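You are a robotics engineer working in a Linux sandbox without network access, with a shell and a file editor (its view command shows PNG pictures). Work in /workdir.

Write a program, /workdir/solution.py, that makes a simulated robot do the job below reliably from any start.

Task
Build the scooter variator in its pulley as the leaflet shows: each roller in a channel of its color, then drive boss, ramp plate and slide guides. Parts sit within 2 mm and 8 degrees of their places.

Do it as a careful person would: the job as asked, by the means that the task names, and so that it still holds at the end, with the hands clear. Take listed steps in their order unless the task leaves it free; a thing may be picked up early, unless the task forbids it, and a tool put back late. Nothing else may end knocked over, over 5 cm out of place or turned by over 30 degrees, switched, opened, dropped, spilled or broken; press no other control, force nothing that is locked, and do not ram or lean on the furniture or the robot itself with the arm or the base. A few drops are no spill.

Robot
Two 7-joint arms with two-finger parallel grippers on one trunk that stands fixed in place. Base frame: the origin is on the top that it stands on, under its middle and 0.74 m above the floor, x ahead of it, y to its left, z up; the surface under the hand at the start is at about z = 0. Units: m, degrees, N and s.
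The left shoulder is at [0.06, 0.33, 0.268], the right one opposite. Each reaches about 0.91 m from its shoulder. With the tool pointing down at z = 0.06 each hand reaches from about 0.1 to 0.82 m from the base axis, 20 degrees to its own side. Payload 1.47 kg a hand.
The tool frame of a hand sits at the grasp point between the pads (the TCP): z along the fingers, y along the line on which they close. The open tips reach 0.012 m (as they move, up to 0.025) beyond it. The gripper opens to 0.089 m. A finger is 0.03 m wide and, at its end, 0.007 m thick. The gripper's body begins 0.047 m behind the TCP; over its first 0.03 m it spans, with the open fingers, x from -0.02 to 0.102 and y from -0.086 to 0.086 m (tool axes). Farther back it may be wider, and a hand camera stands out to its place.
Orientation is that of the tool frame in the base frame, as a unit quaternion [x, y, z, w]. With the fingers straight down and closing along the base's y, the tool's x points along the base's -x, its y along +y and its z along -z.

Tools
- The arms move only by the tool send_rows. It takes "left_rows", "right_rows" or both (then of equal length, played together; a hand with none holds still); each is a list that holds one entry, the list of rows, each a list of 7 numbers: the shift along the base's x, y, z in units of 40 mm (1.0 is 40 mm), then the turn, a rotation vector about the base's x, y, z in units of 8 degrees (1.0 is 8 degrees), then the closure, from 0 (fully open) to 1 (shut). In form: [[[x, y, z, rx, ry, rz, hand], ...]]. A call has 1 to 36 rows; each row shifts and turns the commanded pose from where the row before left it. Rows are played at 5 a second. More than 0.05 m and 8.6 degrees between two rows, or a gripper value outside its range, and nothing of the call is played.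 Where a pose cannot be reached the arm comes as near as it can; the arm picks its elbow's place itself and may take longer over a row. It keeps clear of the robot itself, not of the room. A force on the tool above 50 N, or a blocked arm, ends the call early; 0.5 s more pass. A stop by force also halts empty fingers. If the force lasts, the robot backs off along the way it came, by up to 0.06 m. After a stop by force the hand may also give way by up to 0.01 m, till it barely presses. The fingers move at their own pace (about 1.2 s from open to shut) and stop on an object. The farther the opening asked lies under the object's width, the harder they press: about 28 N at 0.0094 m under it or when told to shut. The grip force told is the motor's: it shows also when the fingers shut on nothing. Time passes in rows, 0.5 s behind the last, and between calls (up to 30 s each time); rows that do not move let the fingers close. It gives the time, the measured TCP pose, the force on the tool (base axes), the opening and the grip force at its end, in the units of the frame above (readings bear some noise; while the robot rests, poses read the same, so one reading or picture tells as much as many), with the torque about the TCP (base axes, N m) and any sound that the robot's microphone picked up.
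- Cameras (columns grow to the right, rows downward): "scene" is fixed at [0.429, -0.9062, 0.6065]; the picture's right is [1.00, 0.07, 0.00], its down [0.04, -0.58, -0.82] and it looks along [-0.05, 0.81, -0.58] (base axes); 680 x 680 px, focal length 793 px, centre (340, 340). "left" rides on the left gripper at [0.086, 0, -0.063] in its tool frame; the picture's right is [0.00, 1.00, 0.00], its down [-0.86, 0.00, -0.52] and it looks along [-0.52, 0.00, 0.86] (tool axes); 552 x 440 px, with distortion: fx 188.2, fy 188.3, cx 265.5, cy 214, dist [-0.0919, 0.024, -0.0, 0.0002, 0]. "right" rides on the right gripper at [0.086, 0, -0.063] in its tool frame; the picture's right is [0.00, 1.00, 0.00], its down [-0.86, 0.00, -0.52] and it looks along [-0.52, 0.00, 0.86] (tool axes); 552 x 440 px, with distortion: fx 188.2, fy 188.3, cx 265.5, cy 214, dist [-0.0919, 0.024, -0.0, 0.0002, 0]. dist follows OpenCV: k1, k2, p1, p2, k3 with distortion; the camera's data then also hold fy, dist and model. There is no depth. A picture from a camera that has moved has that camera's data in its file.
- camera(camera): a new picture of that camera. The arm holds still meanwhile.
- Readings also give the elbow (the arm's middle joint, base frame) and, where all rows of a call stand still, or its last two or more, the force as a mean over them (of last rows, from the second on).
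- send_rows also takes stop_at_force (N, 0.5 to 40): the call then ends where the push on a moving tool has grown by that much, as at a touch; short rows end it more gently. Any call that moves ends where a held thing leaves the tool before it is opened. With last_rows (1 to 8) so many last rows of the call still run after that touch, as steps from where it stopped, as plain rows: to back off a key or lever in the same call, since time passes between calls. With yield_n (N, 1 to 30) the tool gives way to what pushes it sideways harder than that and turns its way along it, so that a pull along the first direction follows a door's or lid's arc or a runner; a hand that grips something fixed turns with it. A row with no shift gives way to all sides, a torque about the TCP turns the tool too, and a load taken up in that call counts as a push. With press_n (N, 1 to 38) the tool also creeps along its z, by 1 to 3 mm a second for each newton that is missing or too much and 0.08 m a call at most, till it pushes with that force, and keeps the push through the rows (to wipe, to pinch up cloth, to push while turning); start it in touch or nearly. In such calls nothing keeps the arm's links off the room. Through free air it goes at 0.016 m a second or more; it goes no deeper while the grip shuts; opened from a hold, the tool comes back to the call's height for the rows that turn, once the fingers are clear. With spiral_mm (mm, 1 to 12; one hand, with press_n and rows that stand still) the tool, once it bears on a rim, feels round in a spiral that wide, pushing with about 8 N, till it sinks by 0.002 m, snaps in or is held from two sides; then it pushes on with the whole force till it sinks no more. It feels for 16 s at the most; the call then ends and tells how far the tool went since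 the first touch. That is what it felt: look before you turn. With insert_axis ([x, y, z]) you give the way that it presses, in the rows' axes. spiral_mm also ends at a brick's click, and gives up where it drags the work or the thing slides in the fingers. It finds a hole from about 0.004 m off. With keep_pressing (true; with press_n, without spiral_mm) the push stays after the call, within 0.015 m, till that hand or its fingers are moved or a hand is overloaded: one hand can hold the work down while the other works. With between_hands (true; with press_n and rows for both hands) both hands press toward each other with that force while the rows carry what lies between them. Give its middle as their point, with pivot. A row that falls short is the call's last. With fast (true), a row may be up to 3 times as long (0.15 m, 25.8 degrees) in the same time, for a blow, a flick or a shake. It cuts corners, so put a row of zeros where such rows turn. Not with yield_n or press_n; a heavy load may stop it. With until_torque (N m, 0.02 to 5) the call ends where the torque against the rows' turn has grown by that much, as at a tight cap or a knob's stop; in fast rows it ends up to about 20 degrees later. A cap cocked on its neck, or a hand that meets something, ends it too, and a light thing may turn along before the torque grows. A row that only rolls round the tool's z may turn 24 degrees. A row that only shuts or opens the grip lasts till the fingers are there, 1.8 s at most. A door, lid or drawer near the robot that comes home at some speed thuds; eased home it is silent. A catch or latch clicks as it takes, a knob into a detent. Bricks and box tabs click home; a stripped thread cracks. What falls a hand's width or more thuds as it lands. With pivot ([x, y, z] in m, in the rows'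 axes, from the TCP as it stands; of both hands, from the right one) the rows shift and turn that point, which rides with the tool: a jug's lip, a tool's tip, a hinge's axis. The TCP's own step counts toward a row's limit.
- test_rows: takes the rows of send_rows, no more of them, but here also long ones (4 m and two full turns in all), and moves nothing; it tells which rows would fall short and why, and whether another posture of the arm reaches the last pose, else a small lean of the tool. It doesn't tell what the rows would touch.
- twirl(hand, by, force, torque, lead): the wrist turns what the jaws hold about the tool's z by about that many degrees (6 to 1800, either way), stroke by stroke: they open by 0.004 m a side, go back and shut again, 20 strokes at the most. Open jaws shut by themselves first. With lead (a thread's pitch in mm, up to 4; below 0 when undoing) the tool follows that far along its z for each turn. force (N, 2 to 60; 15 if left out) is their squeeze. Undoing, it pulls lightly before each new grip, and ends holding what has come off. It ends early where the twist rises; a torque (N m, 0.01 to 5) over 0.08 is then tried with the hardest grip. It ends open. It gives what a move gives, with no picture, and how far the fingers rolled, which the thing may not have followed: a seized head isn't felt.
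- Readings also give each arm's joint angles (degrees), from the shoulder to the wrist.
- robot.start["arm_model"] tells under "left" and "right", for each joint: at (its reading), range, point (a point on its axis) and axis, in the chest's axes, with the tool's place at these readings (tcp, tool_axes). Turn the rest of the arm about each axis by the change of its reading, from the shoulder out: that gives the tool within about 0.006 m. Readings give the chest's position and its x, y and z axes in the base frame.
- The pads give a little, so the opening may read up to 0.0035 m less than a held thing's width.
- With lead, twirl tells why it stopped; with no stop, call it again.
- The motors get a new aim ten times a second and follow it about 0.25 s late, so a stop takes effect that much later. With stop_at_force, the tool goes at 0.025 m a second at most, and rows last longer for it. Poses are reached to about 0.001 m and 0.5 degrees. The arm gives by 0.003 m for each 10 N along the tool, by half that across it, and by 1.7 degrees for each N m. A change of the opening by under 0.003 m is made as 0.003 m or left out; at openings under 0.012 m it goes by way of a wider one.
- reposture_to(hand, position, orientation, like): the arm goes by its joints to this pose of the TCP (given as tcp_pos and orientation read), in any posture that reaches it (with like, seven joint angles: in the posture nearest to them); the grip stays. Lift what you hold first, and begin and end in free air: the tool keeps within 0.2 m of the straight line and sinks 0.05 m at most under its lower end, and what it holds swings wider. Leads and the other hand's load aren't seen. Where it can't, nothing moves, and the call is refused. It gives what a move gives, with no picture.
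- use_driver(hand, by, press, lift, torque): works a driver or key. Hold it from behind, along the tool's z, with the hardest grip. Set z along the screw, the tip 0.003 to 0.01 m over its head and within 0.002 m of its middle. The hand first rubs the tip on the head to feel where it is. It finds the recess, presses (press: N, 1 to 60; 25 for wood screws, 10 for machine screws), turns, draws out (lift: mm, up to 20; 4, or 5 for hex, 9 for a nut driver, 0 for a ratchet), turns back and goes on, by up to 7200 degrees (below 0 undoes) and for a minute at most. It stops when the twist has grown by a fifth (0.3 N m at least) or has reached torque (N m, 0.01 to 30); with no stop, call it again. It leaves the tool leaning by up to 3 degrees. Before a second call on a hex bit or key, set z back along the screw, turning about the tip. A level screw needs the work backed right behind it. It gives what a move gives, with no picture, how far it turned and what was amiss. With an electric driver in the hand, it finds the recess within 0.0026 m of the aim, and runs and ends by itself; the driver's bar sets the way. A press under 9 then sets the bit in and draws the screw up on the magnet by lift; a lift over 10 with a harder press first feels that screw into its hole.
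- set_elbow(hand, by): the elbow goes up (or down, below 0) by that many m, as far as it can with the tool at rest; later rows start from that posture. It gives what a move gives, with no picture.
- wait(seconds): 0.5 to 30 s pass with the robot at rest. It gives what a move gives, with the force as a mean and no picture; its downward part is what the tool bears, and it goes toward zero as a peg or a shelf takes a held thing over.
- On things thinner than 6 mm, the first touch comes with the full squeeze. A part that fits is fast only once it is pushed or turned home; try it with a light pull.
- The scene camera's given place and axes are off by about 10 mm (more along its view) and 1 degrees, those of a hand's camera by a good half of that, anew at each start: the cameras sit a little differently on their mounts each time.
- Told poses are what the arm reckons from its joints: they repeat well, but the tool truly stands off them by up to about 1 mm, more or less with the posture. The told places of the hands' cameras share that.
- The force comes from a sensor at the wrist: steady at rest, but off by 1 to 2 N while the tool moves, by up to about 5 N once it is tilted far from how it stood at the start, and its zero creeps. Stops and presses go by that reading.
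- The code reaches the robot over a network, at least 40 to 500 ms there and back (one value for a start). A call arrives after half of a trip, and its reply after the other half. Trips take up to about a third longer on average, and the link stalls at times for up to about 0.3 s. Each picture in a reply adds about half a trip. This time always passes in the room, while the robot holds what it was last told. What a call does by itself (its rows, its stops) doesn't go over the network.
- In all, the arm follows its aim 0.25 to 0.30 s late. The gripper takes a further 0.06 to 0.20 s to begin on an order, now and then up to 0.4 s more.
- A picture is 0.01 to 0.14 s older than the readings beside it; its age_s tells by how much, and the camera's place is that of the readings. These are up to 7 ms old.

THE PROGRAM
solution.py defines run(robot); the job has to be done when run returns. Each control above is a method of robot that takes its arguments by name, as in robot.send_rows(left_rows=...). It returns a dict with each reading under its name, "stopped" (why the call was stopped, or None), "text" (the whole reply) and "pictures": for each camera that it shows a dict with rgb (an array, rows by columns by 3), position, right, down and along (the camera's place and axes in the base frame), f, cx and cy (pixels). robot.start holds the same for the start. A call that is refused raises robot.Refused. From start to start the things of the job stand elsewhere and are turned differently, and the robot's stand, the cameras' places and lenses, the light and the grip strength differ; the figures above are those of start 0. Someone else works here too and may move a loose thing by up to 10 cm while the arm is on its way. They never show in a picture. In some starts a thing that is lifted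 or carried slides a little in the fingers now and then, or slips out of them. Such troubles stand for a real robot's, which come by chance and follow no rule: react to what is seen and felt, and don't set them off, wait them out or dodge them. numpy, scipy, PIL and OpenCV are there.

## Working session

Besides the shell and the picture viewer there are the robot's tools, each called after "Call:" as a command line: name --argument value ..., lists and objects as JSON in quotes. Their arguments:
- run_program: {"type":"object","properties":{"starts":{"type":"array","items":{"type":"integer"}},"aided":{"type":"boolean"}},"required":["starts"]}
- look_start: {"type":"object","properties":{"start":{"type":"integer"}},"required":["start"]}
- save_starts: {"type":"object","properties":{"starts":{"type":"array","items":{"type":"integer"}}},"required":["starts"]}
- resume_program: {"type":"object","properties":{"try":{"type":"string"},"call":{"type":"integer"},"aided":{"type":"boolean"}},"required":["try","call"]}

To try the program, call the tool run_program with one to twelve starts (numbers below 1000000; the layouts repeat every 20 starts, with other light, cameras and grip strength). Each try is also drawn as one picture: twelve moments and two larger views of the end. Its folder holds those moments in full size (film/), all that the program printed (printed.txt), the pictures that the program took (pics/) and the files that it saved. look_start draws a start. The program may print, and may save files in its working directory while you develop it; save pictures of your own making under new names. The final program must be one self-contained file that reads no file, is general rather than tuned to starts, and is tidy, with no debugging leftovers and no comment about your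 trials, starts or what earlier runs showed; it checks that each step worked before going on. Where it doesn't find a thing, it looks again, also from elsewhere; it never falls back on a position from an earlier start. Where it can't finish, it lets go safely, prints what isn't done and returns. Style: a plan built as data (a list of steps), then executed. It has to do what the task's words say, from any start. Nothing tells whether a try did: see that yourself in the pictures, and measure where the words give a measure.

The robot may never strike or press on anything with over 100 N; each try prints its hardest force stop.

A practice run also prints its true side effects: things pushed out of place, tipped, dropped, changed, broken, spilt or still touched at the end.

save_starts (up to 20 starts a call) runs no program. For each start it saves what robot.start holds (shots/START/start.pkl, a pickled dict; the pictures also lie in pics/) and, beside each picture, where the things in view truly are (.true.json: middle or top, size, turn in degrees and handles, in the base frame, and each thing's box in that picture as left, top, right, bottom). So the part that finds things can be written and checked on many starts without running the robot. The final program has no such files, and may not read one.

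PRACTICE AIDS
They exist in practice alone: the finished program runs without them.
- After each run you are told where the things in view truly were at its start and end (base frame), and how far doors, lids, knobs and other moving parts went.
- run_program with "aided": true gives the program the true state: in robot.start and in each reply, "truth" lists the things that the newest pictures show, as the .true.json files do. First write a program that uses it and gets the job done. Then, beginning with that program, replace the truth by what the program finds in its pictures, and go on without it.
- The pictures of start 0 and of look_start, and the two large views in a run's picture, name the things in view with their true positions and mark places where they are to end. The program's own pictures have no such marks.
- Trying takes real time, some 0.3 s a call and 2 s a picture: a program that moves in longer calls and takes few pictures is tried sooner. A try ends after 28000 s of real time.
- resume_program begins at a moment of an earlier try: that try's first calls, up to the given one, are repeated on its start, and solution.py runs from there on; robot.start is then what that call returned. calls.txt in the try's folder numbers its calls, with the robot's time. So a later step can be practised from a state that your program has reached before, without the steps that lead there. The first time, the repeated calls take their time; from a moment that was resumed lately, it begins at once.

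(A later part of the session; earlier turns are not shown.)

```bash
cd /workdir; cat src/10_base.py src/20_view.py src/22_shapes.py src/24_pulley.py
```

```text
"""Builds the scooter variator: rollers, drive boss, ramp plate, slide guides.

The hand cameras find every part by fitting its shape to the pictures; the pulley's colour
marks calibrate them. Lengths are in metres, angles in degrees, all in the base frame.
"""
import itertools
from collections import Counter
from contextlib import suppress
from dataclasses import dataclass, field, replace
from functools import cached_property

import cv2
import numpy as np
from scipy.ndimage import map_coordinates
from scipy.optimize import least_squares
from scipy.spatial.transform import Rotation

MM = 0.001
UP = np.array([0.0, 0.0, 1.0])
HANDS = ("left", "right")


class Failed(Exception):
    """A step could not be carried out."""


class NoWay(Failed):
    """A hand cannot get where it should."""


class Dropped(Failed):
    """A part has left the fingers."""


# ---------------------------------------------------------------- geometry

def turn(axis, degrees):
    """Rotation matrix (or a stack of them) about the axis 'x', 'y' or 'z'."""
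    angle = np.radians(np.asarray(degrees, float))
    k = "xyz".index(axis)
    i, j = (k + 1) % 3, (k + 2) % 3
    matrix = np.zeros(angle.shape + (3, 3))
    matrix[..., k, k] = 1
    matrix[..., i, i] = matrix[..., j, j] = np.cos(angle)
    matrix[..., j, i] = np.sin(angle)
    matrix[..., i, j] = -np.sin(angle)
    return matrix


def wrap(degrees, period=360):
    return (degrees + period / 2) % period - period / 2


def bearing(vector):
    vector = np.asarray(vector)
    return np.degrees(np.arctan2(vector[..., 1], vector[..., 0]))


def norm(vector):
    return np.linalg.norm(vector, axis=-1)


def polar(radius, degrees, z=0.0):
    radius, angle, z = np.broadcast_arrays(radius, np.radians(degrees), z)
    return np.stack([radius * np.cos(angle), radius * np.sin(angle), z], -1)


def ring(radius, z, count):
    return polar(radius, np.arange(count) * 360 / count, z)


def lattice(*axes):
    """All combinations of the values on the axes, one to a row."""
    return np.stack(np.meshgrid(*axes, indexing="ij"), -1).reshape(-1, len(axes)).astype(float)


def span(half, step):
    return np.arange(-half, half + step / 2, step)


def placed(points, spots):
    """The points, set down at each spot (x, y, yaw)."""
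    spots = np.asarray(spots, float)
    return points @ np.swapaxes(turn("z", spots[..., 2]), -1, -2) + (spots * [1, 1, 0])[..., None, :]


# ---------------------------------------------------------------- pictures

MAT_COLOUR = np.array([0.80, 1.0, 0.83], np.float32)


def ramp(value, zero, one):
    return np.clip((value - zero) / (one - zero), 0, 1)


def finger_reach(opening):
    """How far the finger tips stand out beyond the TCP."""
    return 0.0255 - 0.0135 * (opening / 0.089) ** 3


class View:
    """A hand camera's picture. mount is the camera's shift and turn from its told place."""

    def __init__(self, picture, mount, tool=None, opening=None):
        self.picture, self.tool, self.opening = picture, tool, opening
        self.size = np.array(picture["rgb"].shape[1::-1])
        self.focal = np.array([picture["f"], picture.get("fy", picture["f"])])
        self.centre = np.array([picture["cx"], picture["cy"]])
        self.lens = np.array(picture.get("dist", np.zeros(5)), float)
        self.set_mount(mount)

    def set_mount(self, mount):
        told = np.column_stack([self.picture[name] for name in ("right", "down", "along")])
        told = Rotation.from_matrix(told)
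        self.position = self.picture["position"] + told.apply(mount[:3])
        self.axes = (told * Rotation.from_rotvec(mount[3:], degrees=True)).as_matrix()

    def project(self, points):
        local = (points - self.position) @ self.axes
        depth = np.maximum(local[..., 2], 1e-3)
        x, y = local[..., 0] / depth, local[..., 1] / depth
        k1, k2, p1, p2, k3 = self.lens
        r2 = np.minimum(x * x + y * y, 9.0)
        scale = 1 + r2 * (k1 + r2 * (k2 + r2 * k3))
        bent = np.stack([x * scale + 2 * p1 * x * y + p2 * (r2 + 2 * x * x),
                         y * scale + 2 * p2 * x * y + p1 * (r2 + 2 * y * y)], -1)
        return bent * self.focal + self.centre

    def rays(self, pixels):
        pixels = np.asarray(pixels, float)
        flat = ((pixels - self.centre) / self.focal).reshape(-1, 1, 2)
        flat = cv2.undistortPointsIter(flat, np.eye(3), self.lens, None, None, (3, 20, 1e-8))
        rays = np.column_stack([flat[:, 0], np.ones(len(flat))]) @ self.axes.T
        return (rays / norm(rays)[:, None]).reshape(pixels.shape[:-1] + (3,))

    def at_height(self, pixels, z):
        rays = self.rays(pixels)
        return self.position + rays * (z - self.position[2]) / np.minimum(rays[..., 2:], -1e-3)

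    def sample(self, image, points):
        """The image's values where the points show; nan outside the picture."""
        pixels = np.rint(self.project(points))
        inside = ((pixels >= 0) & (pixels < self.size)).all(-1)
        pixels = np.clip(pixels, 0, self.size - 1).astype(int)
        return np.where(inside, image[pixels[..., 1], pixels[..., 0]], np.nan)

    @cached_property
    def clear(self):
        """Where the hand's own fingers and body do not show."""
        clear = np.ones(self.size[::-1], np.uint8)
        clear[int(0.75 * self.size[1]):] = 0
        if self.tool is not None:
            pad, tip = self.opening / 2, finger_reach(self.opening)
            for side in (-1, 1):
                finger = [(x, side * y, z) for x in (-0.0165, 0.0165) for y, z in (
                    (pad - 0.0008, tip + 0.001), (pad + 0.009, tip + 0.001), (pad + 0.016, tip - 0.035),
                    (pad - 0.0008, -0.05), (pad + 0.05, -0.05))]
                cv2.fillConvexPoly(clear, cv2.convexHull(np.int32(self.project(carry(self.tool, finger)))), 0)
        return clear > 0

    @cached_property
    def colours(self):
        """The picture, balanced on the green mat, whose brightness becomes 1."""
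        rgb = self.picture["rgb"].astype(np.float32)
        red, green, blue = np.moveaxis(cv2.blur(rgb, (5, 5)), -1, 0)
        greenish = (green > 1.1 * red) & (green > blue) & (green < 1.6 * np.minimum(red, blue))
        if greenish.mean() < 0.01:
            return rgb / max(float(np.median(rgb)), 1.0)
        return rgb * (MAT_COLOUR / np.median(rgb[greenish], axis=0).clip(1))

    @cached_property
    def tints(self):
        """Greenness and, weakly, brightness: an image that shadows change little."""
        logs = np.log(cv2.GaussianBlur(self.colours, (0, 0), 0.5) + 0.15)
        return logs @ np.float32([[-2, 0.2], [4, 0.2], [-2, 0.2]])

    @cached_property
    def looks(self):
        """For each material, how much each pixel looks like it (0 to 1)."""
        red, green, blue = np.moveaxis(cv2.GaussianBlur(self.colours, (0, 0), 0.8) + 0.02, -1, 0)
        r, b = red / green, blue / green
        neutral = ramp(np.minimum(r, b), 0.80, 0.88) * ramp(np.maximum(r, b), 0.88, 0.95) \
            * ramp(np.maximum(r, b), 1.25, 1.15)
        mat = ramp(np.maximum(r, b), 0.97, 0.90) * ramp(np.minimum(r, b), 0.60, 0.68) * ramp(green, 0.25, 0.35)
        gold = ramp(b, 0.62, 0.48) * ramp(r, 1.55, 1.42) * ramp(r, 0.9, 1.05)
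        return {
            "mat": mat,
            "gold": gold,
            "steel": (1 - mat) * ramp(r - b, 0.45, 0.3),
            "paper": neutral * ramp(green, 0.55, 0.8),
            "grey": neutral * ramp(green, 0.35, 0.55),
            "dark": ramp(np.maximum(red, green), 0.62, 0.42) * (1 - gold),
            "red": ramp(r, 1.7, 2.3) * ramp(red, 0.3, 0.45) * ramp(b, 0.55, 0.7),
            "yellow": ramp(b, 0.42, 0.28) * ramp(r, 1.55, 1.42) * ramp(r, 0.9, 1.05),
        }


def match(views, pattern, spots):
    """How well a pattern of (points, material, weight) fits the views at each spot."""
    total = np.zeros(len(spots))
    for points, material, weight in pattern:
        points = placed(points, spots)
        values = np.array([view.sample(view.looks[material], points) for view in views])
        seen = np.isfinite(values).sum((0, 2))
        total += weight * np.nansum(values, (0, 2)) / np.maximum(seen, values.shape[2])
    return total


def best_match(views, pattern, spots):
    scores = np.concatenate([match(views, pattern, spots[i:i + 4000]) for i in range(0, len(spots), 4000)])
    return spots[scores.argmax()], scores.max()


# ---------------------------------------------------------------- the parts' shapes

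NOTCH_END, NOTCH_HALF_WIDTH = 40.0, 5.35     # in mm, like all figures of the shapes


@dataclass
class Solid:
    """A band between two loops of points, with a shade label for each face."""
    lower: np.ndarray
    upper: np.ndarray
    sides: list
    ends: tuple
    hollow: bool = False    # a gap with a shade of its own, which hides nothing


def tube(radius, z0, z1, sides, ends, count=24):
    return Solid(ring(radius, z0, count) * MM, ring(radius, z1, count) * MM,
                 [sides[i * len(sides) // count] for i in range(count)], ends)


def slotted(back, half_width, half_slot, z):
    half = [(back, half_width), (7.5, half_width), (7.5, half_slot), (-0.8, half_slot)]
    return np.array([(x, -y, z) for x, y in half] + [(x, y, z) for x, y in half[::-1]]) * MM


def plate_outline(z):
    """The plate's rim, dipping at the six ramps, with a notch at 0, 120 and 240 degrees."""
    notch = [(r, side * NOTCH_HALF_WIDTH, z) for r, side in ((52.75, -1), (NOTCH_END, -1), (NOTCH_END, 1), (52.75, 1))]
    angles = np.array([12, 17, 30, 43, 48, 60, 72, 77, 90, 103, 108])
    dips = 6.5 * (abs(wrap(angles - 30, 60)) < 15)
    third = np.vstack([notch, polar(53, angles, z - dips)])
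    return np.vstack([third @ turn("z", angle).T for angle in (0, 120, 240)]) * MM


SLOT = np.array([(-0.8, -2.3, 0), (7.5, -2.3, 0), (7.5, 2.3, 0), (-0.8, 2.3, 0)]) * MM
GUIDE_SIDES = [1, 2, 5, 6, 7, 2, 3, 4]
SHAPES = {
    "roller": [tube(10, -7.5, 7.5, [1], (2, 2))],
    "boss": [tube(13, 0, 32.5, [1, 2, 3, 4, 5, 6], (7, 7)), tube(16, 32.5, 34, [7], (7, 8)),
             tube(10, 34, 48.5, [9, 10, 11, 12, 13, 14], (7, 7)), tube(9.3, 48.5, 50, [15], (7, 16)),
             tube(5.8, 50, 50.01, [17], (17, 17))],
    "plate": [Solid(plate_outline(6.5), plate_outline(9), [1] * 45, (1, 1)),
              tube(16, 9, 19, [1], (1, 1)), tube(11, 19, 19.01, [2], (2, 2))],
    "guide": [Solid(slotted(-4.7, 4.4, 3.1, 0), slotted(-5.5, 5.1, 2.2, 5), GUIDE_SIDES, (8, 8)),
              Solid(slotted(-7.5, 8.5, 2.2, 5), slotted(-7.5, 8.5, 2.2, 15), GUIDE_SIDES, (8, 9)),
              Solid(SLOT, SLOT + 0.015 * UP, [10] * 4, (10, 10), hollow=True)],
}


def frame(axes=np.eye(3), origin=(0, 0, 0)):
    matrix = np.eye(4)
    matrix[:3, :3], matrix[:3, 3] = axes, origin
    return matrix


def carry(matrix, points):
    return np.asarray(points) @ matrix[:3, :3].T + matrix[:3, 3]


def corners(shape):
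    return np.vstack([loop for solid in shape for loop in (solid.lower, solid.upper)])


class Window:
    """The part of a view round a shape, to be compared with drawings of that shape."""
    FINE = 5

    def __init__(self, view, image, shape, where, margin):
        self.view, self.shape = view, shape
        pixels = view.project(carry(where, corners(shape)))
        self.low = np.clip(pixels.min(0) - margin, 0, view.size - 2).astype(int)
        high = np.clip(pixels.max(0) + margin + 1, self.low + 2, view.size).astype(int)
        self.size = high - self.low
        crop = np.s_[self.low[1]:high[1], self.low[0]:high[0]]
        self.image = np.atleast_3d(image[crop]).astype(np.float32)
        outline = np.zeros(self.size[::-1], np.uint8)
        cv2.fillConvexPoly(outline, cv2.convexHull(np.int32(pixels - self.low)), 1)
        near = cv2.distanceTransform(1 - outline, cv2.DIST_L2, 3) <= margin
        self.used = near & view.clear[crop]

    def labels(self, where):
        canvas = np.zeros(self.size[::-1] * self.FINE, np.uint8)
        eye = carry(np.linalg.inv(where), self.view.position)
        for solid in sorted(self.shape, key=lambda s: (not s.hollow, -abs(eye[2] - (s.lower + s.upper)[:, 2].mean() / 2))):
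            pixels = self.view.project(carry(where, [solid.lower, solid.upper]))
            lower, upper = np.rint(((pixels - self.low + 0.5) * self.FINE - 0.5) * 16).astype(np.int32)
            after = np.roll(np.arange(len(lower)), -1)
            middles = (solid.lower + solid.lower[after]) / 2
            normals = np.cross(solid.lower[after] - solid.lower, solid.upper - solid.lower)
            facing = ((eye - middles) * normals).sum(1) > 0
            for i in np.argsort(-norm(middles - eye)):
                if facing[i]:
                    quad = np.array([lower[i], lower[after[i]], upper[after[i]], upper[i]])
                    cv2.fillConvexPoly(canvas, quad, solid.sides[i], shift=4)
            if eye[2] < solid.lower[:, 2].min():
                cv2.fillPoly(canvas, [lower], solid.ends[0], shift=4)
            if eye[2] > solid.upper[:, 2].max():
                cv2.fillPoly(canvas, [upper], solid.ends[1], shift=4)
        return canvas

    def blurred(self, image, sigma):
        return cv2.GaussianBlur(image, (0, 0), sigma).reshape(*self.used.shape, -1)[self.used]

    def drawing(self, labels, shades, sigma):
        shrunk = cv2.resize(shades[labels], tuple(self.size), interpolation=cv2.INTER_AREA)
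        return self.blurred(shrunk, np.hypot(sigma, 0.5))

    def compare(self, where, sigma):
        """The shade of each face that fits best, and what then remains of the picture."""
        labels = self.labels(where)
        present = np.flatnonzero(np.bincount(labels.ravel()))
        cover = np.hstack([self.drawing(labels, np.float32(np.arange(20) == k), sigma) for k in present])
        seen = self.blurred(self.image, sigma)
        shades = np.zeros((20, seen.shape[1]), np.float32)
        shades[:] = mean = seen.mean(0) if len(seen) else 0
        shades[present] += np.linalg.solve(cover.T @ cover + 0.05 * np.eye(len(present)), cover.T @ (seen - mean))
        return shades, seen - cover @ shades[present], seen - mean


@dataclass
class Fit:
    where: np.ndarray
    misfit: float       # the share of the picture's contrast that the shape leaves unexplained
    shades: np.ndarray


def nudged(where, twist, pivot):
    axes = Rotation.from_rotvec(twist[3:], degrees=True).as_matrix()
    return frame(axes, pivot - axes @ pivot + twist[:3]) @ where


def shift(direction, leeway=0.01):
    """A freedom for fit_shape: (trial step, likely size in steps)."""
    return np.r_[np.asarray(direction) * 0.3 * MM, 0, 0, 0], leeway / (0.3 * MM)


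def spin(axis, leeway=30.0):
    return np.r_[0, 0, 0, np.asarray(axis) * 0.8], leeway / 0.8


ON_TOP = (shift([1, 0, 0]), shift([0, 1, 0]), spin(UP))


def fit_shape(views, paint, shape, where, freedoms=ON_TOP, blurs=(2.5, 1.3, 0.6)):
    """Moves the shape, within its freedoms, till its drawing matches paint(view) in all views."""
    steps = np.array([step for step, _ in freedoms])
    stiffness = np.array([leeway for _, leeway in freedoms]) ** -2.0
    start, pivot = where, carry(where, corners(shape)).mean(0)
    moved = np.zeros(len(steps))
    images = [paint(view) for view in views]
    for sigma in blurs:
        windows = [Window(v, image, shape, where, 3 + 3 * sigma) for v, image in zip(views, images)]
        for _ in range(6):
            normal, pull = np.diag(stiffness), -stiffness * moved
            compared = [window.compare(where, sigma) for window in windows]
            for window, (shades, rest, _) in zip(windows, compared):
                if not len(rest):
                    continue
                ends = [[window.drawing(window.labels(nudged(start, (moved + way * unit) @ steps, pivot)), shades, sigma)
                         for way in (1, -1)] for unit in np.eye(len(steps))]
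                slopes = np.array([(plus - minus).ravel() / 2 for plus, minus in ends])
                noise = (rest ** 2).mean() + 1e-6
                weights = 1 / (noise + rest.ravel() ** 2 / 6) / (8 + 12 * sigma ** 2)
                normal = normal + (slopes * weights) @ slopes.T
                pull = pull + (slopes * weights) @ rest.ravel()
            change = np.linalg.solve(normal, pull)
            moved = moved + change / max(1, abs(change).max() / (5 * sigma))
            where = nudged(start, moved @ steps, pivot)
            if abs(change).max() < 0.15 * sigma:
                break
    misfit = sum((rest ** 2).sum() for _, rest, _ in compared) + 1e-6
    return Fit(where, misfit / (sum((all_ ** 2).sum() for _, _, all_ in compared) + 1e-6), compared[-1][0])


# ---------------------------------------------------------------- the pulley

RIM_Z, HUB_Z, FIN_Z = 45.0 * MM, 46.0 * MM, 60.0 * MM
CHANNELS = {"red": (0, 120, 240), "yellow": (60, 180, 300)}
FINS, GUIDE_RADIUS = (30, 150, 270), 46.0 * MM


@dataclass
class Edges:
    """Points at which a warm colour ends, with the ways out of that colour and along its edge."""
    points: np.ndarray
    outward: np.ndarray
    along: np.ndarray

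    @classmethod
    def repeated(cls, rows, angles):
        return cls(*(np.vstack([np.array(vectors, float) @ t.T for t in turn("z", angles)]) for vectors in zip(*rows)))

    def find(self, view, where, reach):
        """Where they show, near their expected places: (whether each does, pixels, normals)."""
        points = carry(where, self.points)
        pixels = view.project(points)
        along, outward = (view.project(carry(where, self.points + 1e-4 * way)) - pixels
                          for way in (self.along, self.outward))
        normals = along[:, ::-1] * [1, -1] / norm(along)[:, None].clip(1e-9)
        normals *= np.sign((normals * outward).sum(1))[:, None]
        offsets = span(reach + 0.75, 0.25)
        line = pixels[:, None] + normals[:, None] * offsets[:, None]
        warmth = view.colours[..., 0] - view.colours[..., 2]
        profile = map_coordinates(warmth, [line[..., 1], line[..., 0]], order=3, prefilter=False)
        fall, offsets = profile[:, :-4] - profile[:, 4:], offsets[2:-2]
        peak = fall[:, 1:-1].argmax(1) + 1
        before, top, after = (fall[np.arange(len(peak)), peak + k] for k in (-1, 0, 1))
        found = offsets[peak] + 0.125 * (before - after) / np.minimum(before - 2 * top + after, -1e-9)
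        shows = (top >= np.maximum(before, after)) & (top > 0.05) & (view.sample(view.clear, points) > 0)
        return shows, pixels + normals * found[:, None], normals


def mark_edges(inner, outer, half_width, count):
    """The edges of a colour mark that runs from one (radius, z) to another."""
    inner, outer = (np.array([r, 0, z]) * MM for r, z in (inner, outer))
    radial, across = (outer - inner) / norm(outer - inner), np.array([0, 1.0, 0])
    for side in (-1, 1):
        for t in np.linspace(0.25, 0.75, count):
            yield inner + t * (outer - inner) + side * half_width * MM * across, side * across, radial
        for t in (-0.55, 0, 0.55):
            yield (outer if side > 0 else inner) + t * half_width * MM * across, side * radial, across


def plate_edges():
    """The edges of the plate's flat top in and between its notches."""
    radial, across = np.eye(3)[:2]
    for side in (-1, 1):
        for r in np.linspace(41.5, 51, 7):
            yield np.array([r, side * NOTCH_HALF_WIDTH, 9]) * MM, -side * across, radial
        for y in (1, 2.3, 3.6):
            yield np.array([NOTCH_END, side * y, 9]) * MM, radial, across
        for angle in side * np.array([8.5, 12.5]), 60 + side * np.array([2.5, 7.5]):
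            yield from zip(polar(52.5, angle, 9) * MM, polar(1, angle), polar(1, angle + 90))


MARKS = Edges.repeated([*mark_edges((56.9, 45.0), (60.0, 45.0), 6.05, 2),
                        *mark_edges((36.3, 28.2), (54.2, 34.5), 5.9, 4)], range(0, 360, 60))
PLATE_EDGES = Edges.repeated(list(plate_edges()), (0, 120, 240))


def pulley_frame(spot):
    """spot is (x, y, yaw of a red channel, height offset)."""
    return frame(turn("z", spot[2]), [spot[0], spot[1], spot[3]])


def hidden_in_pulley(eye, points):
    """Which points the pulley's own rim, hub or walls hide from the eye (in its frame)."""
    ways = (eye - points) / norm(eye - points)[:, None]
    path = points[:, None] + ways[:, None] * np.arange(0.004, 0.04, 0.001)[:, None]
    radius, z = norm(path[..., :2]), path[..., 2]
    aside = abs(radius * np.sin(np.radians(wrap(bearing(path), 60))))
    walls = (abs(aside - 0.0095) < 0.002) & (z < 0.0345 + 0.13 * radius) & (radius < 0.06)
    return (walls | ((z < HUB_Z) & ((radius < 0.021) | (abs(radius - 0.058) < 0.003)))).any(1)


def fit_pulley(views, spots, mount=None, rim_only=False):
    """Refines the pulley's spot, starting from one guess for each view.

    With a mount, that is refined too and set on the views. Returns (spot, mount, the number
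    of edges per view that agree)."""
    spot, calibrating = np.mean(spots, 0), mount is not None
    scale = np.array([MM, MM, 1, MM] + [MM, MM, MM, 1, 1, 1] * calibrating)
    origin = np.r_[spot[:3], 0, np.zeros(6 * calibrating)]
    leeway = np.array([50, 50, 50, 0.01 if calibrating else 1.0] + [10, 10, 10, 2, 2, 2] * calibrating)
    values = (np.r_[spot, mount if calibrating else []] - origin) / scale
    on_rim = MARKS.points[:, 2] > RIM_Z - MM

    def errors(values):
        now = origin + values * scale
        points = carry(pulley_frame(now[:4]), MARKS.points)
        result = []
        for view, (shows, pixels, normals) in zip(views, edges):
            if calibrating:
                view.set_mount(now[4:])
            result.append(((view.project(points) - pixels) * normals).sum(1)[shows])
        return np.concatenate(result + [0.3 * values / leeway])

    for reach in (2.5, 1.5, 1.25):
        edges = [MARKS.find(view, pulley_frame(guess), reach) for view, guess in zip(views, spots)]
        for view, guess, (shows, _, _) in zip(views, spots, edges):
            eye = carry(np.linalg.inv(pulley_frame(guess)), view.position)
            shows &= on_rim if rim_only else on_rim | ~hidden_in_pulley(eye, MARKS.points)
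        values = least_squares(errors, values, loss="soft_l1", f_scale=0.15).x
        agreeing = (abs(errors(values)[:-len(values)]) < 0.5).sum() / len(views)
        now = origin + values * scale
        spots = [now[:4]] * len(views)
    return now[:4], now[4:], agreeing


def fit_plate(view, where):
    """Refines the frame of a level plate by its notches. Returns it and how many edges agree."""
    eye = carry(np.linalg.inv(where), view.position)
    wall_shows = ((eye - PLATE_EDGES.points) * PLATE_EDGES.outward).sum(1) > 0
    edges = replace(PLATE_EDGES, points=PLATE_EDGES.points - 0.0025 * UP * wall_shows[:, None])

    def moved(values):
        return where @ frame(turn("z", values[2]), [values[0] * MM, values[1] * MM, 0])

    def errors(values):
        misses = ((view.project(carry(moved(values), edges.points)) - pixels) * normals).sum(1)
        return np.r_[misses[shows], values / 30]

    fits = []
    for yaw in (0, -5, 5):
        values = np.array([0.0, 0.0, yaw])
        for reach in (5, 2.5, 1.5):
            shows, pixels, normals = edges.find(view, moved(values), reach)
            values = least_squares(errors, values, loss="soft_l1", f_scale=0.2).x
        fits.append((moved(values), (abs(errors(values)[:-3]) < 0.6).sum()))
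    return max(fits, key=lambda fit: fit[1])


def notch_offsets(spot, plate):
    """For each fin, how far the plate's notch lies from its place there: (outward, sideways)."""
    notches = carry(np.linalg.inv(pulley_frame(spot)) @ plate, polar(GUIDE_RADIUS, (0, 120, 240)))
    offsets = {fin: (notches @ turn("z", fin))[:, :2] - [GUIDE_RADIUS, 0] for fin in FINS}
    return {fin: min(three, key=norm) for fin, three in offsets.items()}


def marks_pattern(rim_only=False):
    pattern = []
    for colour, angles in CHANNELS.items():
        turns = [turn("z", angle).T for angle in angles]
        rim = np.vstack([polar(58.4 * MM, [-3.5, 0, 3.5], RIM_Z) @ t for t in turns])
        floor = np.array([(r, y, 0.0155 + 0.35 * r) for r, y in lattice([0.039, 0.045, 0.051], [-0.004, 0.004])])
        material = "gold" if colour == "yellow" else colour
        pattern.append((rim, material, 1))
        if not rim_only:
            pattern.append((np.vstack([floor @ t for t in turns]), material, 1))
    return pattern


def spot_pulley(views, spots):
    """The pulley's rough place among the spots, by its round look."""
    pattern = [(ring(0.005, 0.04, 5), "dark", 1), (ring(0.045, 0.032, 24), "red", 3),
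               (ring(0.045, 0.032, 24), "gold", 1), (ring(0.028, 0.035, 12), "grey", 1),
               (ring(0.05, 0.04, 16), "mat", -1), (ring(0.073, 0.008, 16), "dark", 1),
               (ring(0.11, 0.0, 16), "mat", 1), (ring(0.028, 0.035, 12), "gold", -2)]
    return best_match(views, pattern, spots)


def match_marks(view, centre, reach, yaws, rim_only=False, heights=(0.0,)):
    """The spot near centre at which the colour marks fit the view best, and how well."""
    found = []
    for height in heights:
        pattern = [(points + height * UP, *rest) for points, *rest in marks_pattern(rim_only)]
        spots = lattice(span(reach, 0.002), span(reach, 0.002), yaws) + [*centre[:2], 0]
        spot, _ = best_match([view], pattern, spots)
        spots = spot + lattice(span(0.002, 0.0005), span(0.002, 0.0005), span(3, 0.75))
        spot, score = best_match([view], pattern, spots)
        found.append((np.r_[spot, height], score / len(pattern)))
    return max(found, key=lambda option: option[1])
```

```bash
cd /workdir; cat src/30_room.py src/32_parts.py src/40_hand.py
```

```text
# ---------------------------------------------------------------- the room

LEAFLET_HALF_WIDTH, LEAFLET_HALF_DEPTH, LEAFLET_HEIGHT, LEAFLET_LEAN = 0.21, 0.0965, 0.265, 0.60


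def leaflet_face(across, heights):
    across, z = lattice(across, heights).T
    return np.column_stack([across, z * LEAFLET_LEAN - LEAFLET_HALF_DEPTH, z])


def find_leaflet(views):
    """The leaflet's spot (x, y, yaw) and how well it fits."""
    def pattern(gap):
        across, heights = span(0.2, 0.04), np.linspace(0.03, 0.23, 4)
        inner, outer = LEAFLET_HALF_WIDTH - gap, LEAFLET_HALF_WIDTH + gap
        front = leaflet_face(across, [0]) - [0, gap, 0]
        return [(leaflet_face(across, [gap]), "paper", 1), (front, "mat", 1),
                (leaflet_face([-inner, inner], heights), "paper", 1),
                (leaflet_face([-outer, outer], heights), "paper", -1),
                (leaflet_face(across[::2], [LEAFLET_HEIGHT - gap]), "paper", 0.5),
                (leaflet_face(across[::2], [LEAFLET_HEIGHT + gap]), "paper", -0.5)]

    spots = lattice(np.arange(0.3, 0.85, 0.025), span(0.6, 0.025), np.arange(-180, 1, 7.5))
    spot, score = best_match(views, pattern(0.02), spots)
    for gap, step in ((0.012, 0.008), (0.007, 0.003)):
        near = lattice(span(4 * step, step), span(4 * step, step), span(800 * step, 200 * step))
        spot, score = best_match(views, pattern(gap), spot + near)
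    return spot, score


def mat_points(view):
    """Points on the outline of the bare mat, as far as the view shows it clearly."""
    mat = cv2.morphologyEx((view.looks["mat"] > 0.5).astype(np.uint8), cv2.MORPH_OPEN, np.ones((9, 9)))
    count, labels, stats, _ = cv2.connectedComponentsWithStats(mat)
    if count < 2:
        return np.zeros((0, 2))
    rows, columns = np.nonzero((labels == 1 + stats[1:, cv2.CC_STAT_AREA].argmax())[::3, ::3])
    points = view.at_height(np.column_stack([columns, rows]) * 3, 0.0)
    return points[norm(points - view.position) < 2.6 * view.position[2], :2]


SHOULDERS = {"left": np.array([0.06, 0.33, 0.268]), "right": np.array([0.06, -0.33, 0.268])}
ROBOT_POSTS = [(0.06, 0.33, 0.062, 0.33), (0.06, -0.33, 0.062, 0.33), (0.0, 0.0, 0.05, 0.12)]
CLUTTER_DEPTH, CLUTTER_HEIGHT = 0.17, 0.21


class Room:
    """What the hands keep clear of. Behind the leaflet, all beyond the mat seen so far is wall."""

    def __init__(self, leaflet):
        self.from_leaflet = frame(turn("z", leaflet[2]), [*leaflet[:2], 0])
        self.backward = polar(1, leaflet[2] + 90 + span(9, 3))
        feet = carry(self.from_leaflet, lattice([-LEAFLET_HALF_WIDTH, LEAFLET_HALF_WIDTH], [LEAFLET_HALF_DEPTH], [0]))
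        self.depths = (feet @ self.backward.T).max(0)

    def note_mat(self, view):
        self.depths = np.maximum(self.depths, (mat_points(view) @ self.backward[:, :2].T).max(0, initial=-1))

    def wall_gap(self, points):
        return (self.depths - points @ self.backward.T).min(-1)

    def leaflet_gap(self, points):
        across, back, z = np.moveaxis(carry(np.linalg.inv(self.from_leaflet), points), -1, 0)
        face = (z * LEAFLET_LEAN - LEAFLET_HALF_DEPTH - back) / np.hypot(1, LEAFLET_LEAN)
        gaps = np.stack([abs(across) - LEAFLET_HALF_WIDTH, face, z - LEAFLET_HEIGHT], -1)
        return np.where(gaps.max(-1) > 0, norm(gaps.clip(0)), gaps.max(-1))

    def gap(self, points, posts=()):
        """The room to spare round each point. posts are upright cylinders: (x, y, radius, top)."""
        wall, z = self.wall_gap(points), points[..., 2]
        posts = np.array([*ROBOT_POSTS, *posts])
        beside = norm(points[..., None, :2] - posts[:, :2]) - posts[:, 2]
        return np.minimum.reduce([z, wall - 0.03, np.maximum(wall - CLUTTER_DEPTH, z - CLUTTER_HEIGHT),
                                  self.leaflet_gap(points) - 0.015,
                                  np.maximum(beside, z[..., None] - posts[:, 3]).min(-1)])


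# ---------------------------------------------------------------- finding the parts

@dataclass(frozen=True)
class Kind:
    name: str
    shape: str
    material: str
    size: tuple         # least and greatest square root of the area that it covers in a picture
    middle: float       # the height at which it shows where it waits
    radius: float
    top: float

    @property
    def solids(self):
        return SHAPES[self.shape]

    def paint(self, view):
        """The image in which it stands out best."""
        return view.tints if self.shape in ("boss", "guide") else view.looks[self.material]


RED = Kind("red roller", "roller", "red", (0.011, 0.028), 0.020, 0.0115, 0.030)
YELLOW = Kind("yellow roller", "roller", "yellow", (0.011, 0.028), 0.020, 0.0115, 0.030)
BOSS = Kind("drive boss", "boss", "steel", (0.018, 0.048), 0.033, 0.016, 0.050)
PLATE = Kind("ramp plate", "plate", "gold", (0.045, 0.115), 0.009, 0.053, 0.019)
GUIDE = Kind("slide guide", "guide", "dark", (0.011, 0.031), 0.007, 0.011, 0.015)
KINDS = (PLATE, BOSS, RED, YELLOW, GUIDE)
DOUBTFUL = 1.5

LYING, REST_Z = turn("x", -90), 0.010
# How each shape can come to rest, the usual way first: (axes, headings that look different).
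ATTITUDES = {
    "roller": [(LYING, range(0, 180, 20)), (np.eye(3), [0])],
    "boss": [(np.eye(3), [0]), (turn("x", -84.7), range(0, 360, 20)), (turn("x", 180), [0])],
    "plate": [(np.eye(3), range(0, 120, 10))],
    "guide": [(turn(axis, angle), range(0, 360, 20))
              for axis, angle in (("x", 0), ("x", 180), ("x", 90), ("x", -90), ("y", 90), ("y", -90))],
}


@dataclass(eq=False)
class Part:
    kind: Kind
    position: np.ndarray
    doubt: float                # grows with the camera's distance and with an odd look
    where: np.ndarray = None    # its frame, once it has been examined
    astray: bool = False        # it lies on the pulley, out of its seat
    clutter: list = field(default_factory=list)
    refused: list = field(default_factory=list)     # the (hand, direct) ways that have failed on it
    tried: list = field(default_factory=list)       # and the headings from which they did

    @property
    def post(self):
        return (*self.position[:2], self.kind.radius, self.kind.top)


def blobs(view, kind):
    """The patches in a view that have the colour and size of this kind of part.

    But for the rollers on their rest, a patch is doubtful unless it stands alone on the mat."""
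    looks, square = view.looks, np.ones((3, 3))
    things = cv2.morphologyEx(np.uint8((looks["mat"] < 0.5) | ~view.clear), cv2.MORPH_CLOSE, square)
    _, thing_at, thing_stats, _ = cv2.connectedComponentsWithStats(things)
    mask = cv2.morphologyEx(np.uint8((looks[kind.material] > 0.5) & view.clear), cv2.MORPH_CLOSE, square)
    _, labels, stats, middles = cv2.connectedComponentsWithStats(mask)
    for k in np.flatnonzero(stats[1:, cv2.CC_STAT_AREA] >= 12) + 1:
        left, top, width, height, area = stats[k]
        ray, right, down = view.rays(middles[k] + [[0, 0], [1, 0], [0, 1]])
        position = view.at_height(middles[k], kind.middle)
        distance = norm(position - view.position)
        size = distance * np.sqrt(area * norm(np.cross(right - ray, down - ray)))
        if ray[2] > -0.4 or not kind.size[0] < size < kind.size[1] or (kind is BOSS and looks["grey"][labels == k].mean() < 0.1):
            continue
        around = position * [1, 1, 0] + ring(kind.radius + 0.016, 0.0, 16)
        own, mat = (np.nan_to_num(view.sample(looks[name], around)).mean()
                    for name in ("gold" if kind is YELLOW else kind.material, "mat"))
        whole = min(left, top, view.size[0] - left - width) > 0
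        alone = whole and area > 0.6 * thing_stats[thing_at[labels == k].max(), cv2.CC_STAT_AREA]
        if kind.shape == "roller" and own < 0.35:
            yield Part(kind, position, distance + 0.3 * (not whole))
        elif own < 0.4 and mat > 0.4:
            yield Part(kind, position, distance + (1 - mat) + DOUBTFUL * (not alone))


def crossing(views, points):
    """The point nearest to the lines of sight through these points, and how far they miss it."""
    ways = [(point - view.position) / norm(point - view.position) for view, point in zip(views, points)]
    across = [np.eye(3) - np.outer(way, way) for way in ways]
    point = np.linalg.solve(sum(across), sum(a @ view.position for a, view in zip(across, views)))
    return point, max(norm(a @ (point - view.position)) for a, view in zip(across, views))


def misfit_of(views, kind, where):
    compared = [Window(view, kind.paint(view), kind.solids, where, 7).compare(where, 1.3) for view in views]
    rest, whole = (sum((result[k] ** 2 + 1e-4).sum() + 1e-9 for result in compared) for k in (1, 2))
    return rest / whole


def refit(views, kind, where, tilting=False):
    freedoms = [shift([1, 0, 0]), shift([0, 1, 0]), shift(UP, 0.003)]
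    turns = [np.eye(3)[k] for k in range(3)] if tilting else [UP]
    if kind.shape in ("roller", "boss"):
        turns = list(where[:3, :2].T) if tilting else turns[:int(abs(where[2, 2]) < 0.99)]
    return fit_shape(views, kind.paint, kind.solids, where, freedoms + [spin(axis) for axis in turns])


def rested(kind, where):
    """The frame, moved down or up onto the mat or the rollers' rest if it is near one of them."""
    lowest = carry(where, corners(kind.solids))[:, 2].min()
    gap = min((lowest - z for z in ((0.0, REST_Z) if kind.shape == "roller" else (0.0,))), key=abs)
    return frame(origin=-gap * UP) @ where if gap < 0.004 else where


def identify(views, kind, centre):
    """The frame in which the part's shape fits the views best; the first looks down on it."""
    points, pixel = corners(kind.solids), views[0].project(centre)
    guesses = []
    for rank, (axes, headings) in enumerate(ATTITUDES[kind.shape]):
        turned = points @ axes.T
        middle, lowest = (turned.min(0) + turned.max(0)) / 2, turned[:, 2].min()
        resting = middle[2] - lowest
        for z, heading in lattice([resting] + [centre[2]] * int(centre[2] > resting + 0.004), headings):
            where = frame(turn("z", heading), views[0].at_height(pixel, z)) @ frame(axes, -middle)
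            guesses.append((misfit_of(views, kind, where), rank, where))
    guesses.sort(key=lambda guess: guess[0])
    usual = [guess for guess in guesses if guess[1] == 0][:3]
    fits = [(refit(views, kind, where), rank) for _, rank, where in usual + [g for g in guesses[:8] if g[1]]]
    print("    hypotheses", [(rank, round(float(fit.misfit), 3)) for fit, rank in fits])  # dbg
    level = min(fits, key=lambda pair: pair[0].misfit * (1.15 if pair[1] else 1))[0]
    tilted = refit(views, kind, level.where, tilting=True)
    tilt = np.degrees(np.arccos(np.clip(tilted.where[2, :3] @ level.where[2, :3], -1, 1)))
    print("    tilted", round(tilt, 1), round(float(tilted.misfit), 3))  # dbg
    return tilted if tilt > 7 and tilted.misfit < 0.8 * level.misfit else level


def clutter_round(views, kind, where):
    """Low posts for whatever lies or stands right next to a part."""
    points = carry(where, corners(kind.solids))
    cells = lattice(span(0.04, 0.004), span(0.04, 0.004), [0.008]) + points.mean(0) * [1, 1, 0]
    outline = cv2.convexHull(np.float32(views[0].project(points)))
    beside = [cv2.pointPolygonTest(outline, tuple(pixel), True) < -4 for pixel in views[0].project(cells)]
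    taken = np.all([view.sample(view.looks["mat"], cells) < 0.3 for view in views], 0)
    return [(x, y, 0.002, 0.012) for x, y, _ in cells[taken & beside]]


# ---------------------------------------------------------------- moving a hand
# A pose is (x, y, z, yaw, lean): the TCP, the heading in which the camera looks, and the
# tool's turn from upright about the line on which the fingers close.

DOWN = np.diag([-1.0, 1.0, -1.0])
FULL_OPENING, FINGER_HALF_WIDTH, CARRY_Z = 0.089, 0.015, 0.071
UPPER_ARM, FOREARM, WRIST_OFFSET, FLANGE = 0.298, 0.351, 0.076, 0.247
HAND_BALLS = np.array([
    (0, 0, -0.07, 0.028), (0, 0.035, -0.07, 0.028), (0, -0.035, -0.07, 0.028),
    (0, 0.02, -0.105, 0.04), (0, -0.02, -0.105, 0.04), (0, 0, -0.15, 0.046), (0, 0, -0.2, 0.048),
    (0, 0, -0.25, 0.052), (0.088, 0, -0.068, 0.024), (0.06, 0, -0.09, 0.014),
    (-0.042, 0.015, -0.09, 0.027), (-0.042, -0.015, -0.09, 0.027)])


def tool_axes(poses):
    return turn("z", poses[..., 3]) @ DOWN @ turn("y", poses[..., 4])


def tool_frame(pose):
    return frame(tool_axes(pose), pose[:3])


def pose_of(tool):
    yaw = bearing(tool[:3, 1]) - 90
    return np.r_[tool[:3, 3], wrap(yaw), np.degrees(np.arctan2(-tool[:3, 2] @ polar(1, yaw), -tool[2, 2]))]


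def raised(pose, by):
    return pose + [0, 0, by, 0, 0]


def hand_balls(opening):
    """Balls (x, y, z, radius) in the tool frame that together cover the hand."""
    pad, tip = opening / 2, finger_reach(opening)
    finger = [(x, pad + radius, tip - back, radius)
              for radius, back, count in ((0.0035, 0.003, 6), (0.0045, 0.011, 5), (0.007, 0.019, 3), (0.008, 0.032, 2))
              for x in np.linspace(-1, 1, count) * (FINGER_HALF_WIDTH - radius)] + [(0, pad + 0.018, tip - 0.055, 0.017)]
    return np.vstack([HAND_BALLS, finger, np.multiply(finger, [1, -1, 1, 1])])


def ball_centres(poses, balls):
    return poses[..., None, :3] + balls[:, :3] @ np.swapaxes(tool_axes(poses), -1, -2)


def in_steps(poses, step, degrees):
    """The way through the poses, from the first on, in steps no longer than these."""
    result = []
    for start, end in zip(poses, poses[1:]):
        change = np.r_[end[:3] - start[:3], wrap(end[3:] - start[3:])]
        count = int(np.ceil(max(norm(change[:3]) / step, norm(change[3:]) / degrees, 1)))
        result.append(start + change * np.arange(1, count + 1)[:, None] / count)
    return np.vstack(result)


def arc(centre, start, end, past_back=False, least=0.0, most=np.inf):
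    """Points from start to end that wind round the centre, within these radii between the ends."""
    offsets = np.array([start, end]) - centre
    first, sweep = bearing(offsets[0]), bearing(offsets[1]) - bearing(offsets[0])
    sweep -= past_back * np.copysign(360, sweep)
    share = np.linspace(0, 1, max(5, int(abs(sweep) / 25) + 2))
    radii = norm(offsets[0]) * (1 - share) + norm(offsets[1]) * share
    radii[1:-1] = radii[1:-1].clip(least, most)
    return centre + polar(radii, first + sweep * share)[:, :2]


class Hand:
    def __init__(self, robot, side):
        self.robot, self.side, self.shoulder = robot, side, SHOULDERS[side]
        self.mount, self.calibrated = np.zeros(6), False
        self.closure = 0.0
        self.load = None        # the Load between the fingers
        self.read(robot.start)

    def read(self, reply):
        orientation = Rotation.from_quat(reply[f"{self.side}_orientation"])
        self.tool = frame(orientation.as_matrix(), reply[f"{self.side}_tcp_pos"])
        self.pose = pose_of(self.tool)
        self.opening = reply[f"{self.side}_gripper_width"]
        self.force = np.array(reply[f"{self.side}_wrist_force"])  # dbg
        if self.load and (self.opening < 0.006 or "left the tool" in (reply["stopped"] or "")):
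            name, self.load = self.load.kind.name, None
            raise Dropped(f"the {name} slipped out of the fingers")

    def view_in(self, reply):
        return View(reply["pictures"][self.side], self.mount, self.tool, self.opening)

    def look(self):
        return self.view_in(self.robot.camera(camera=self.side))

    def rows(self, poses):
        axes = Rotation.from_matrix(np.concatenate([[self.tool[:3, :3]], tool_axes(poses)]))
        shifts = np.diff(np.vstack([self.pose[:3], poses[:, :3]]), axis=0) / 0.04
        turns = (axes[1:] * axes[:-1].inv()).as_rotvec(degrees=True) / 8
        return np.column_stack([shifts, turns, np.full(len(poses), self.closure)]).tolist()

    def send(self, rows, **options):
        """Plays the rows; returns why the robot stopped early, if it did."""
        for first in range(0, len(rows), 36):
            reply = self.robot.send_rows(**{f"{self.side}_rows": [rows[first:first + 36]]}, **options)
            self.read(reply)
            if reply["stopped"]:
                return reply["stopped"]

    def still(self, count):
        return [[0.0] * 6 + [self.closure]] * count

    def move(self, *poses, step=0.035, rest=1, **options):
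        step = step if self.load is None else min(step, 0.02)
        return self.send(self.rows(in_steps([self.pose, *poses], step, 8)) + self.still(rest), **options)

    def feel_to(self, pose, force):
        """Moves slowly to the pose; returns whether a touch stopped it."""
        return bool(self.move(pose, step=0.003, rest=0, stop_at_force=force))

    def home_in(self, pose):
        """Comes down on the pose in stages, each making up for what the last one missed."""
        for height in (0.006, 0.003, 0.0):
            self.move(raised(pose, height), step=0.015, rest=2)

    def set_opening(self, opening):
        self.closure = float(np.clip(1 - opening / FULL_OPENING, 0, 1))
        self.send(self.still(1))

    def reaches(self, poses):
        rows = self.rows(np.array(poses))
        return "every row is in reach" in self.robot.test_rows(**{f"{self.side}_rows": [rows]})["text"].lower()

    def roll(self, poses):
        """The wrist's last joint, roughly: 0 has the camera on the side away from the shoulder."""
        return wrap(poses[..., 3] - bearing(poses[..., :3] - self.shoulder) - 180)

    def wrist(self, poses):
        """With the elbow up: the wrist's place from the shoulder, and the shoulder's from the tool's axis."""
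        along = tool_axes(poses)[..., 2]
        inward = self.shoulder - (poses[..., :3] - FLANGE * along)
        aside = inward - (inward * along).sum(-1, keepdims=True) * along
        return WRIST_OFFSET * aside / norm(aside)[..., None] - inward, aside

    def elbow(self, poses):
        wrist, _ = self.wrist(poses)
        stretch = norm(wrist)
        opening = np.arccos(np.clip((UPPER_ARM ** 2 + stretch ** 2 - FOREARM ** 2) / (2 * UPPER_ARM * stretch), -1, 1))
        rise = np.arcsin(wrist[..., 2] / stretch) + opening
        return self.shoulder + polar(UPPER_ARM * np.cos(rise), bearing(wrist), UPPER_ARM * np.sin(rise))

    def slack(self, poses):
        """How far the poses are from the arm's limits: below 0 is out of reach, 1 is easy."""
        wrist, aside = self.wrist(poses)
        roll = np.degrees(np.arccos(np.clip(-(tool_axes(poses)[..., 0] * aside).sum(-1) / norm(aside), -1, 1)))
        return np.minimum.reduce([(norm(wrist) - 0.135) / 0.04, (0.642 - norm(wrist)) / 0.04, (156 - roll) / 40,
                                  (norm(aside) - 0.12) / 0.04, np.ones_like(roll)])

    def balls(self):
        balls = hand_balls(FULL_OPENING * (1 - self.closure) if self.load is None else self.opening)
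        return balls if self.load is None else np.vstack([balls, self.load.balls()])

    def aloft(self, pose, z=CARRY_Z):
        """The pose, raised till all of the hand and its load is above z."""
        balls = self.balls()
        return raised(pose, max(0.0, z - (ball_centres(pose, balls)[:, 2] - balls[:, 3]).min()))

    def ways(self, start, goal, gate=None):
        """Ways that lead up, across and down to the goal: round the shoulder, or straight.

        With a gate (centre, radius), the first ones stay outside that circle for as long as they can."""
        for height in (CARRY_Z, 0.15, 0.29):
            ends = np.array([self.aloft(start, height), self.aloft(goal, height)])
            tracks = [arc(self.shoulder[:2], *ends[:, :2]), np.linspace(*ends[:, :2], 5),
                      arc(self.shoulder[:2], *ends[:, :2], most=0.28)]
            if gate and height == CARRY_Z:
                centre, radius = gate
                entry = centre + polar(radius, bearing(goal[:2] - centre))[:2]
                rounds = [arc(centre, start[:2], entry, past_back, radius) for past_back in (False, True)]
                tracks = [np.vstack([track, goal[:2]]) for track in sorted(rounds, key=len)] + tracks
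            ends[:, 3] = self.roll(ends)
            for track in tracks:
                lengths = np.r_[0, np.cumsum(norm(np.diff(track, axis=0)) + 1e-6)]
                way = ends[0] + (ends[1] - ends[0]) * lengths[:, None] / lengths[-1]
                way[:, :2] = track
                way[:, 3] += bearing(way[:, :3] - self.shoulder) + 180
                yield np.vstack([way, goal])
```

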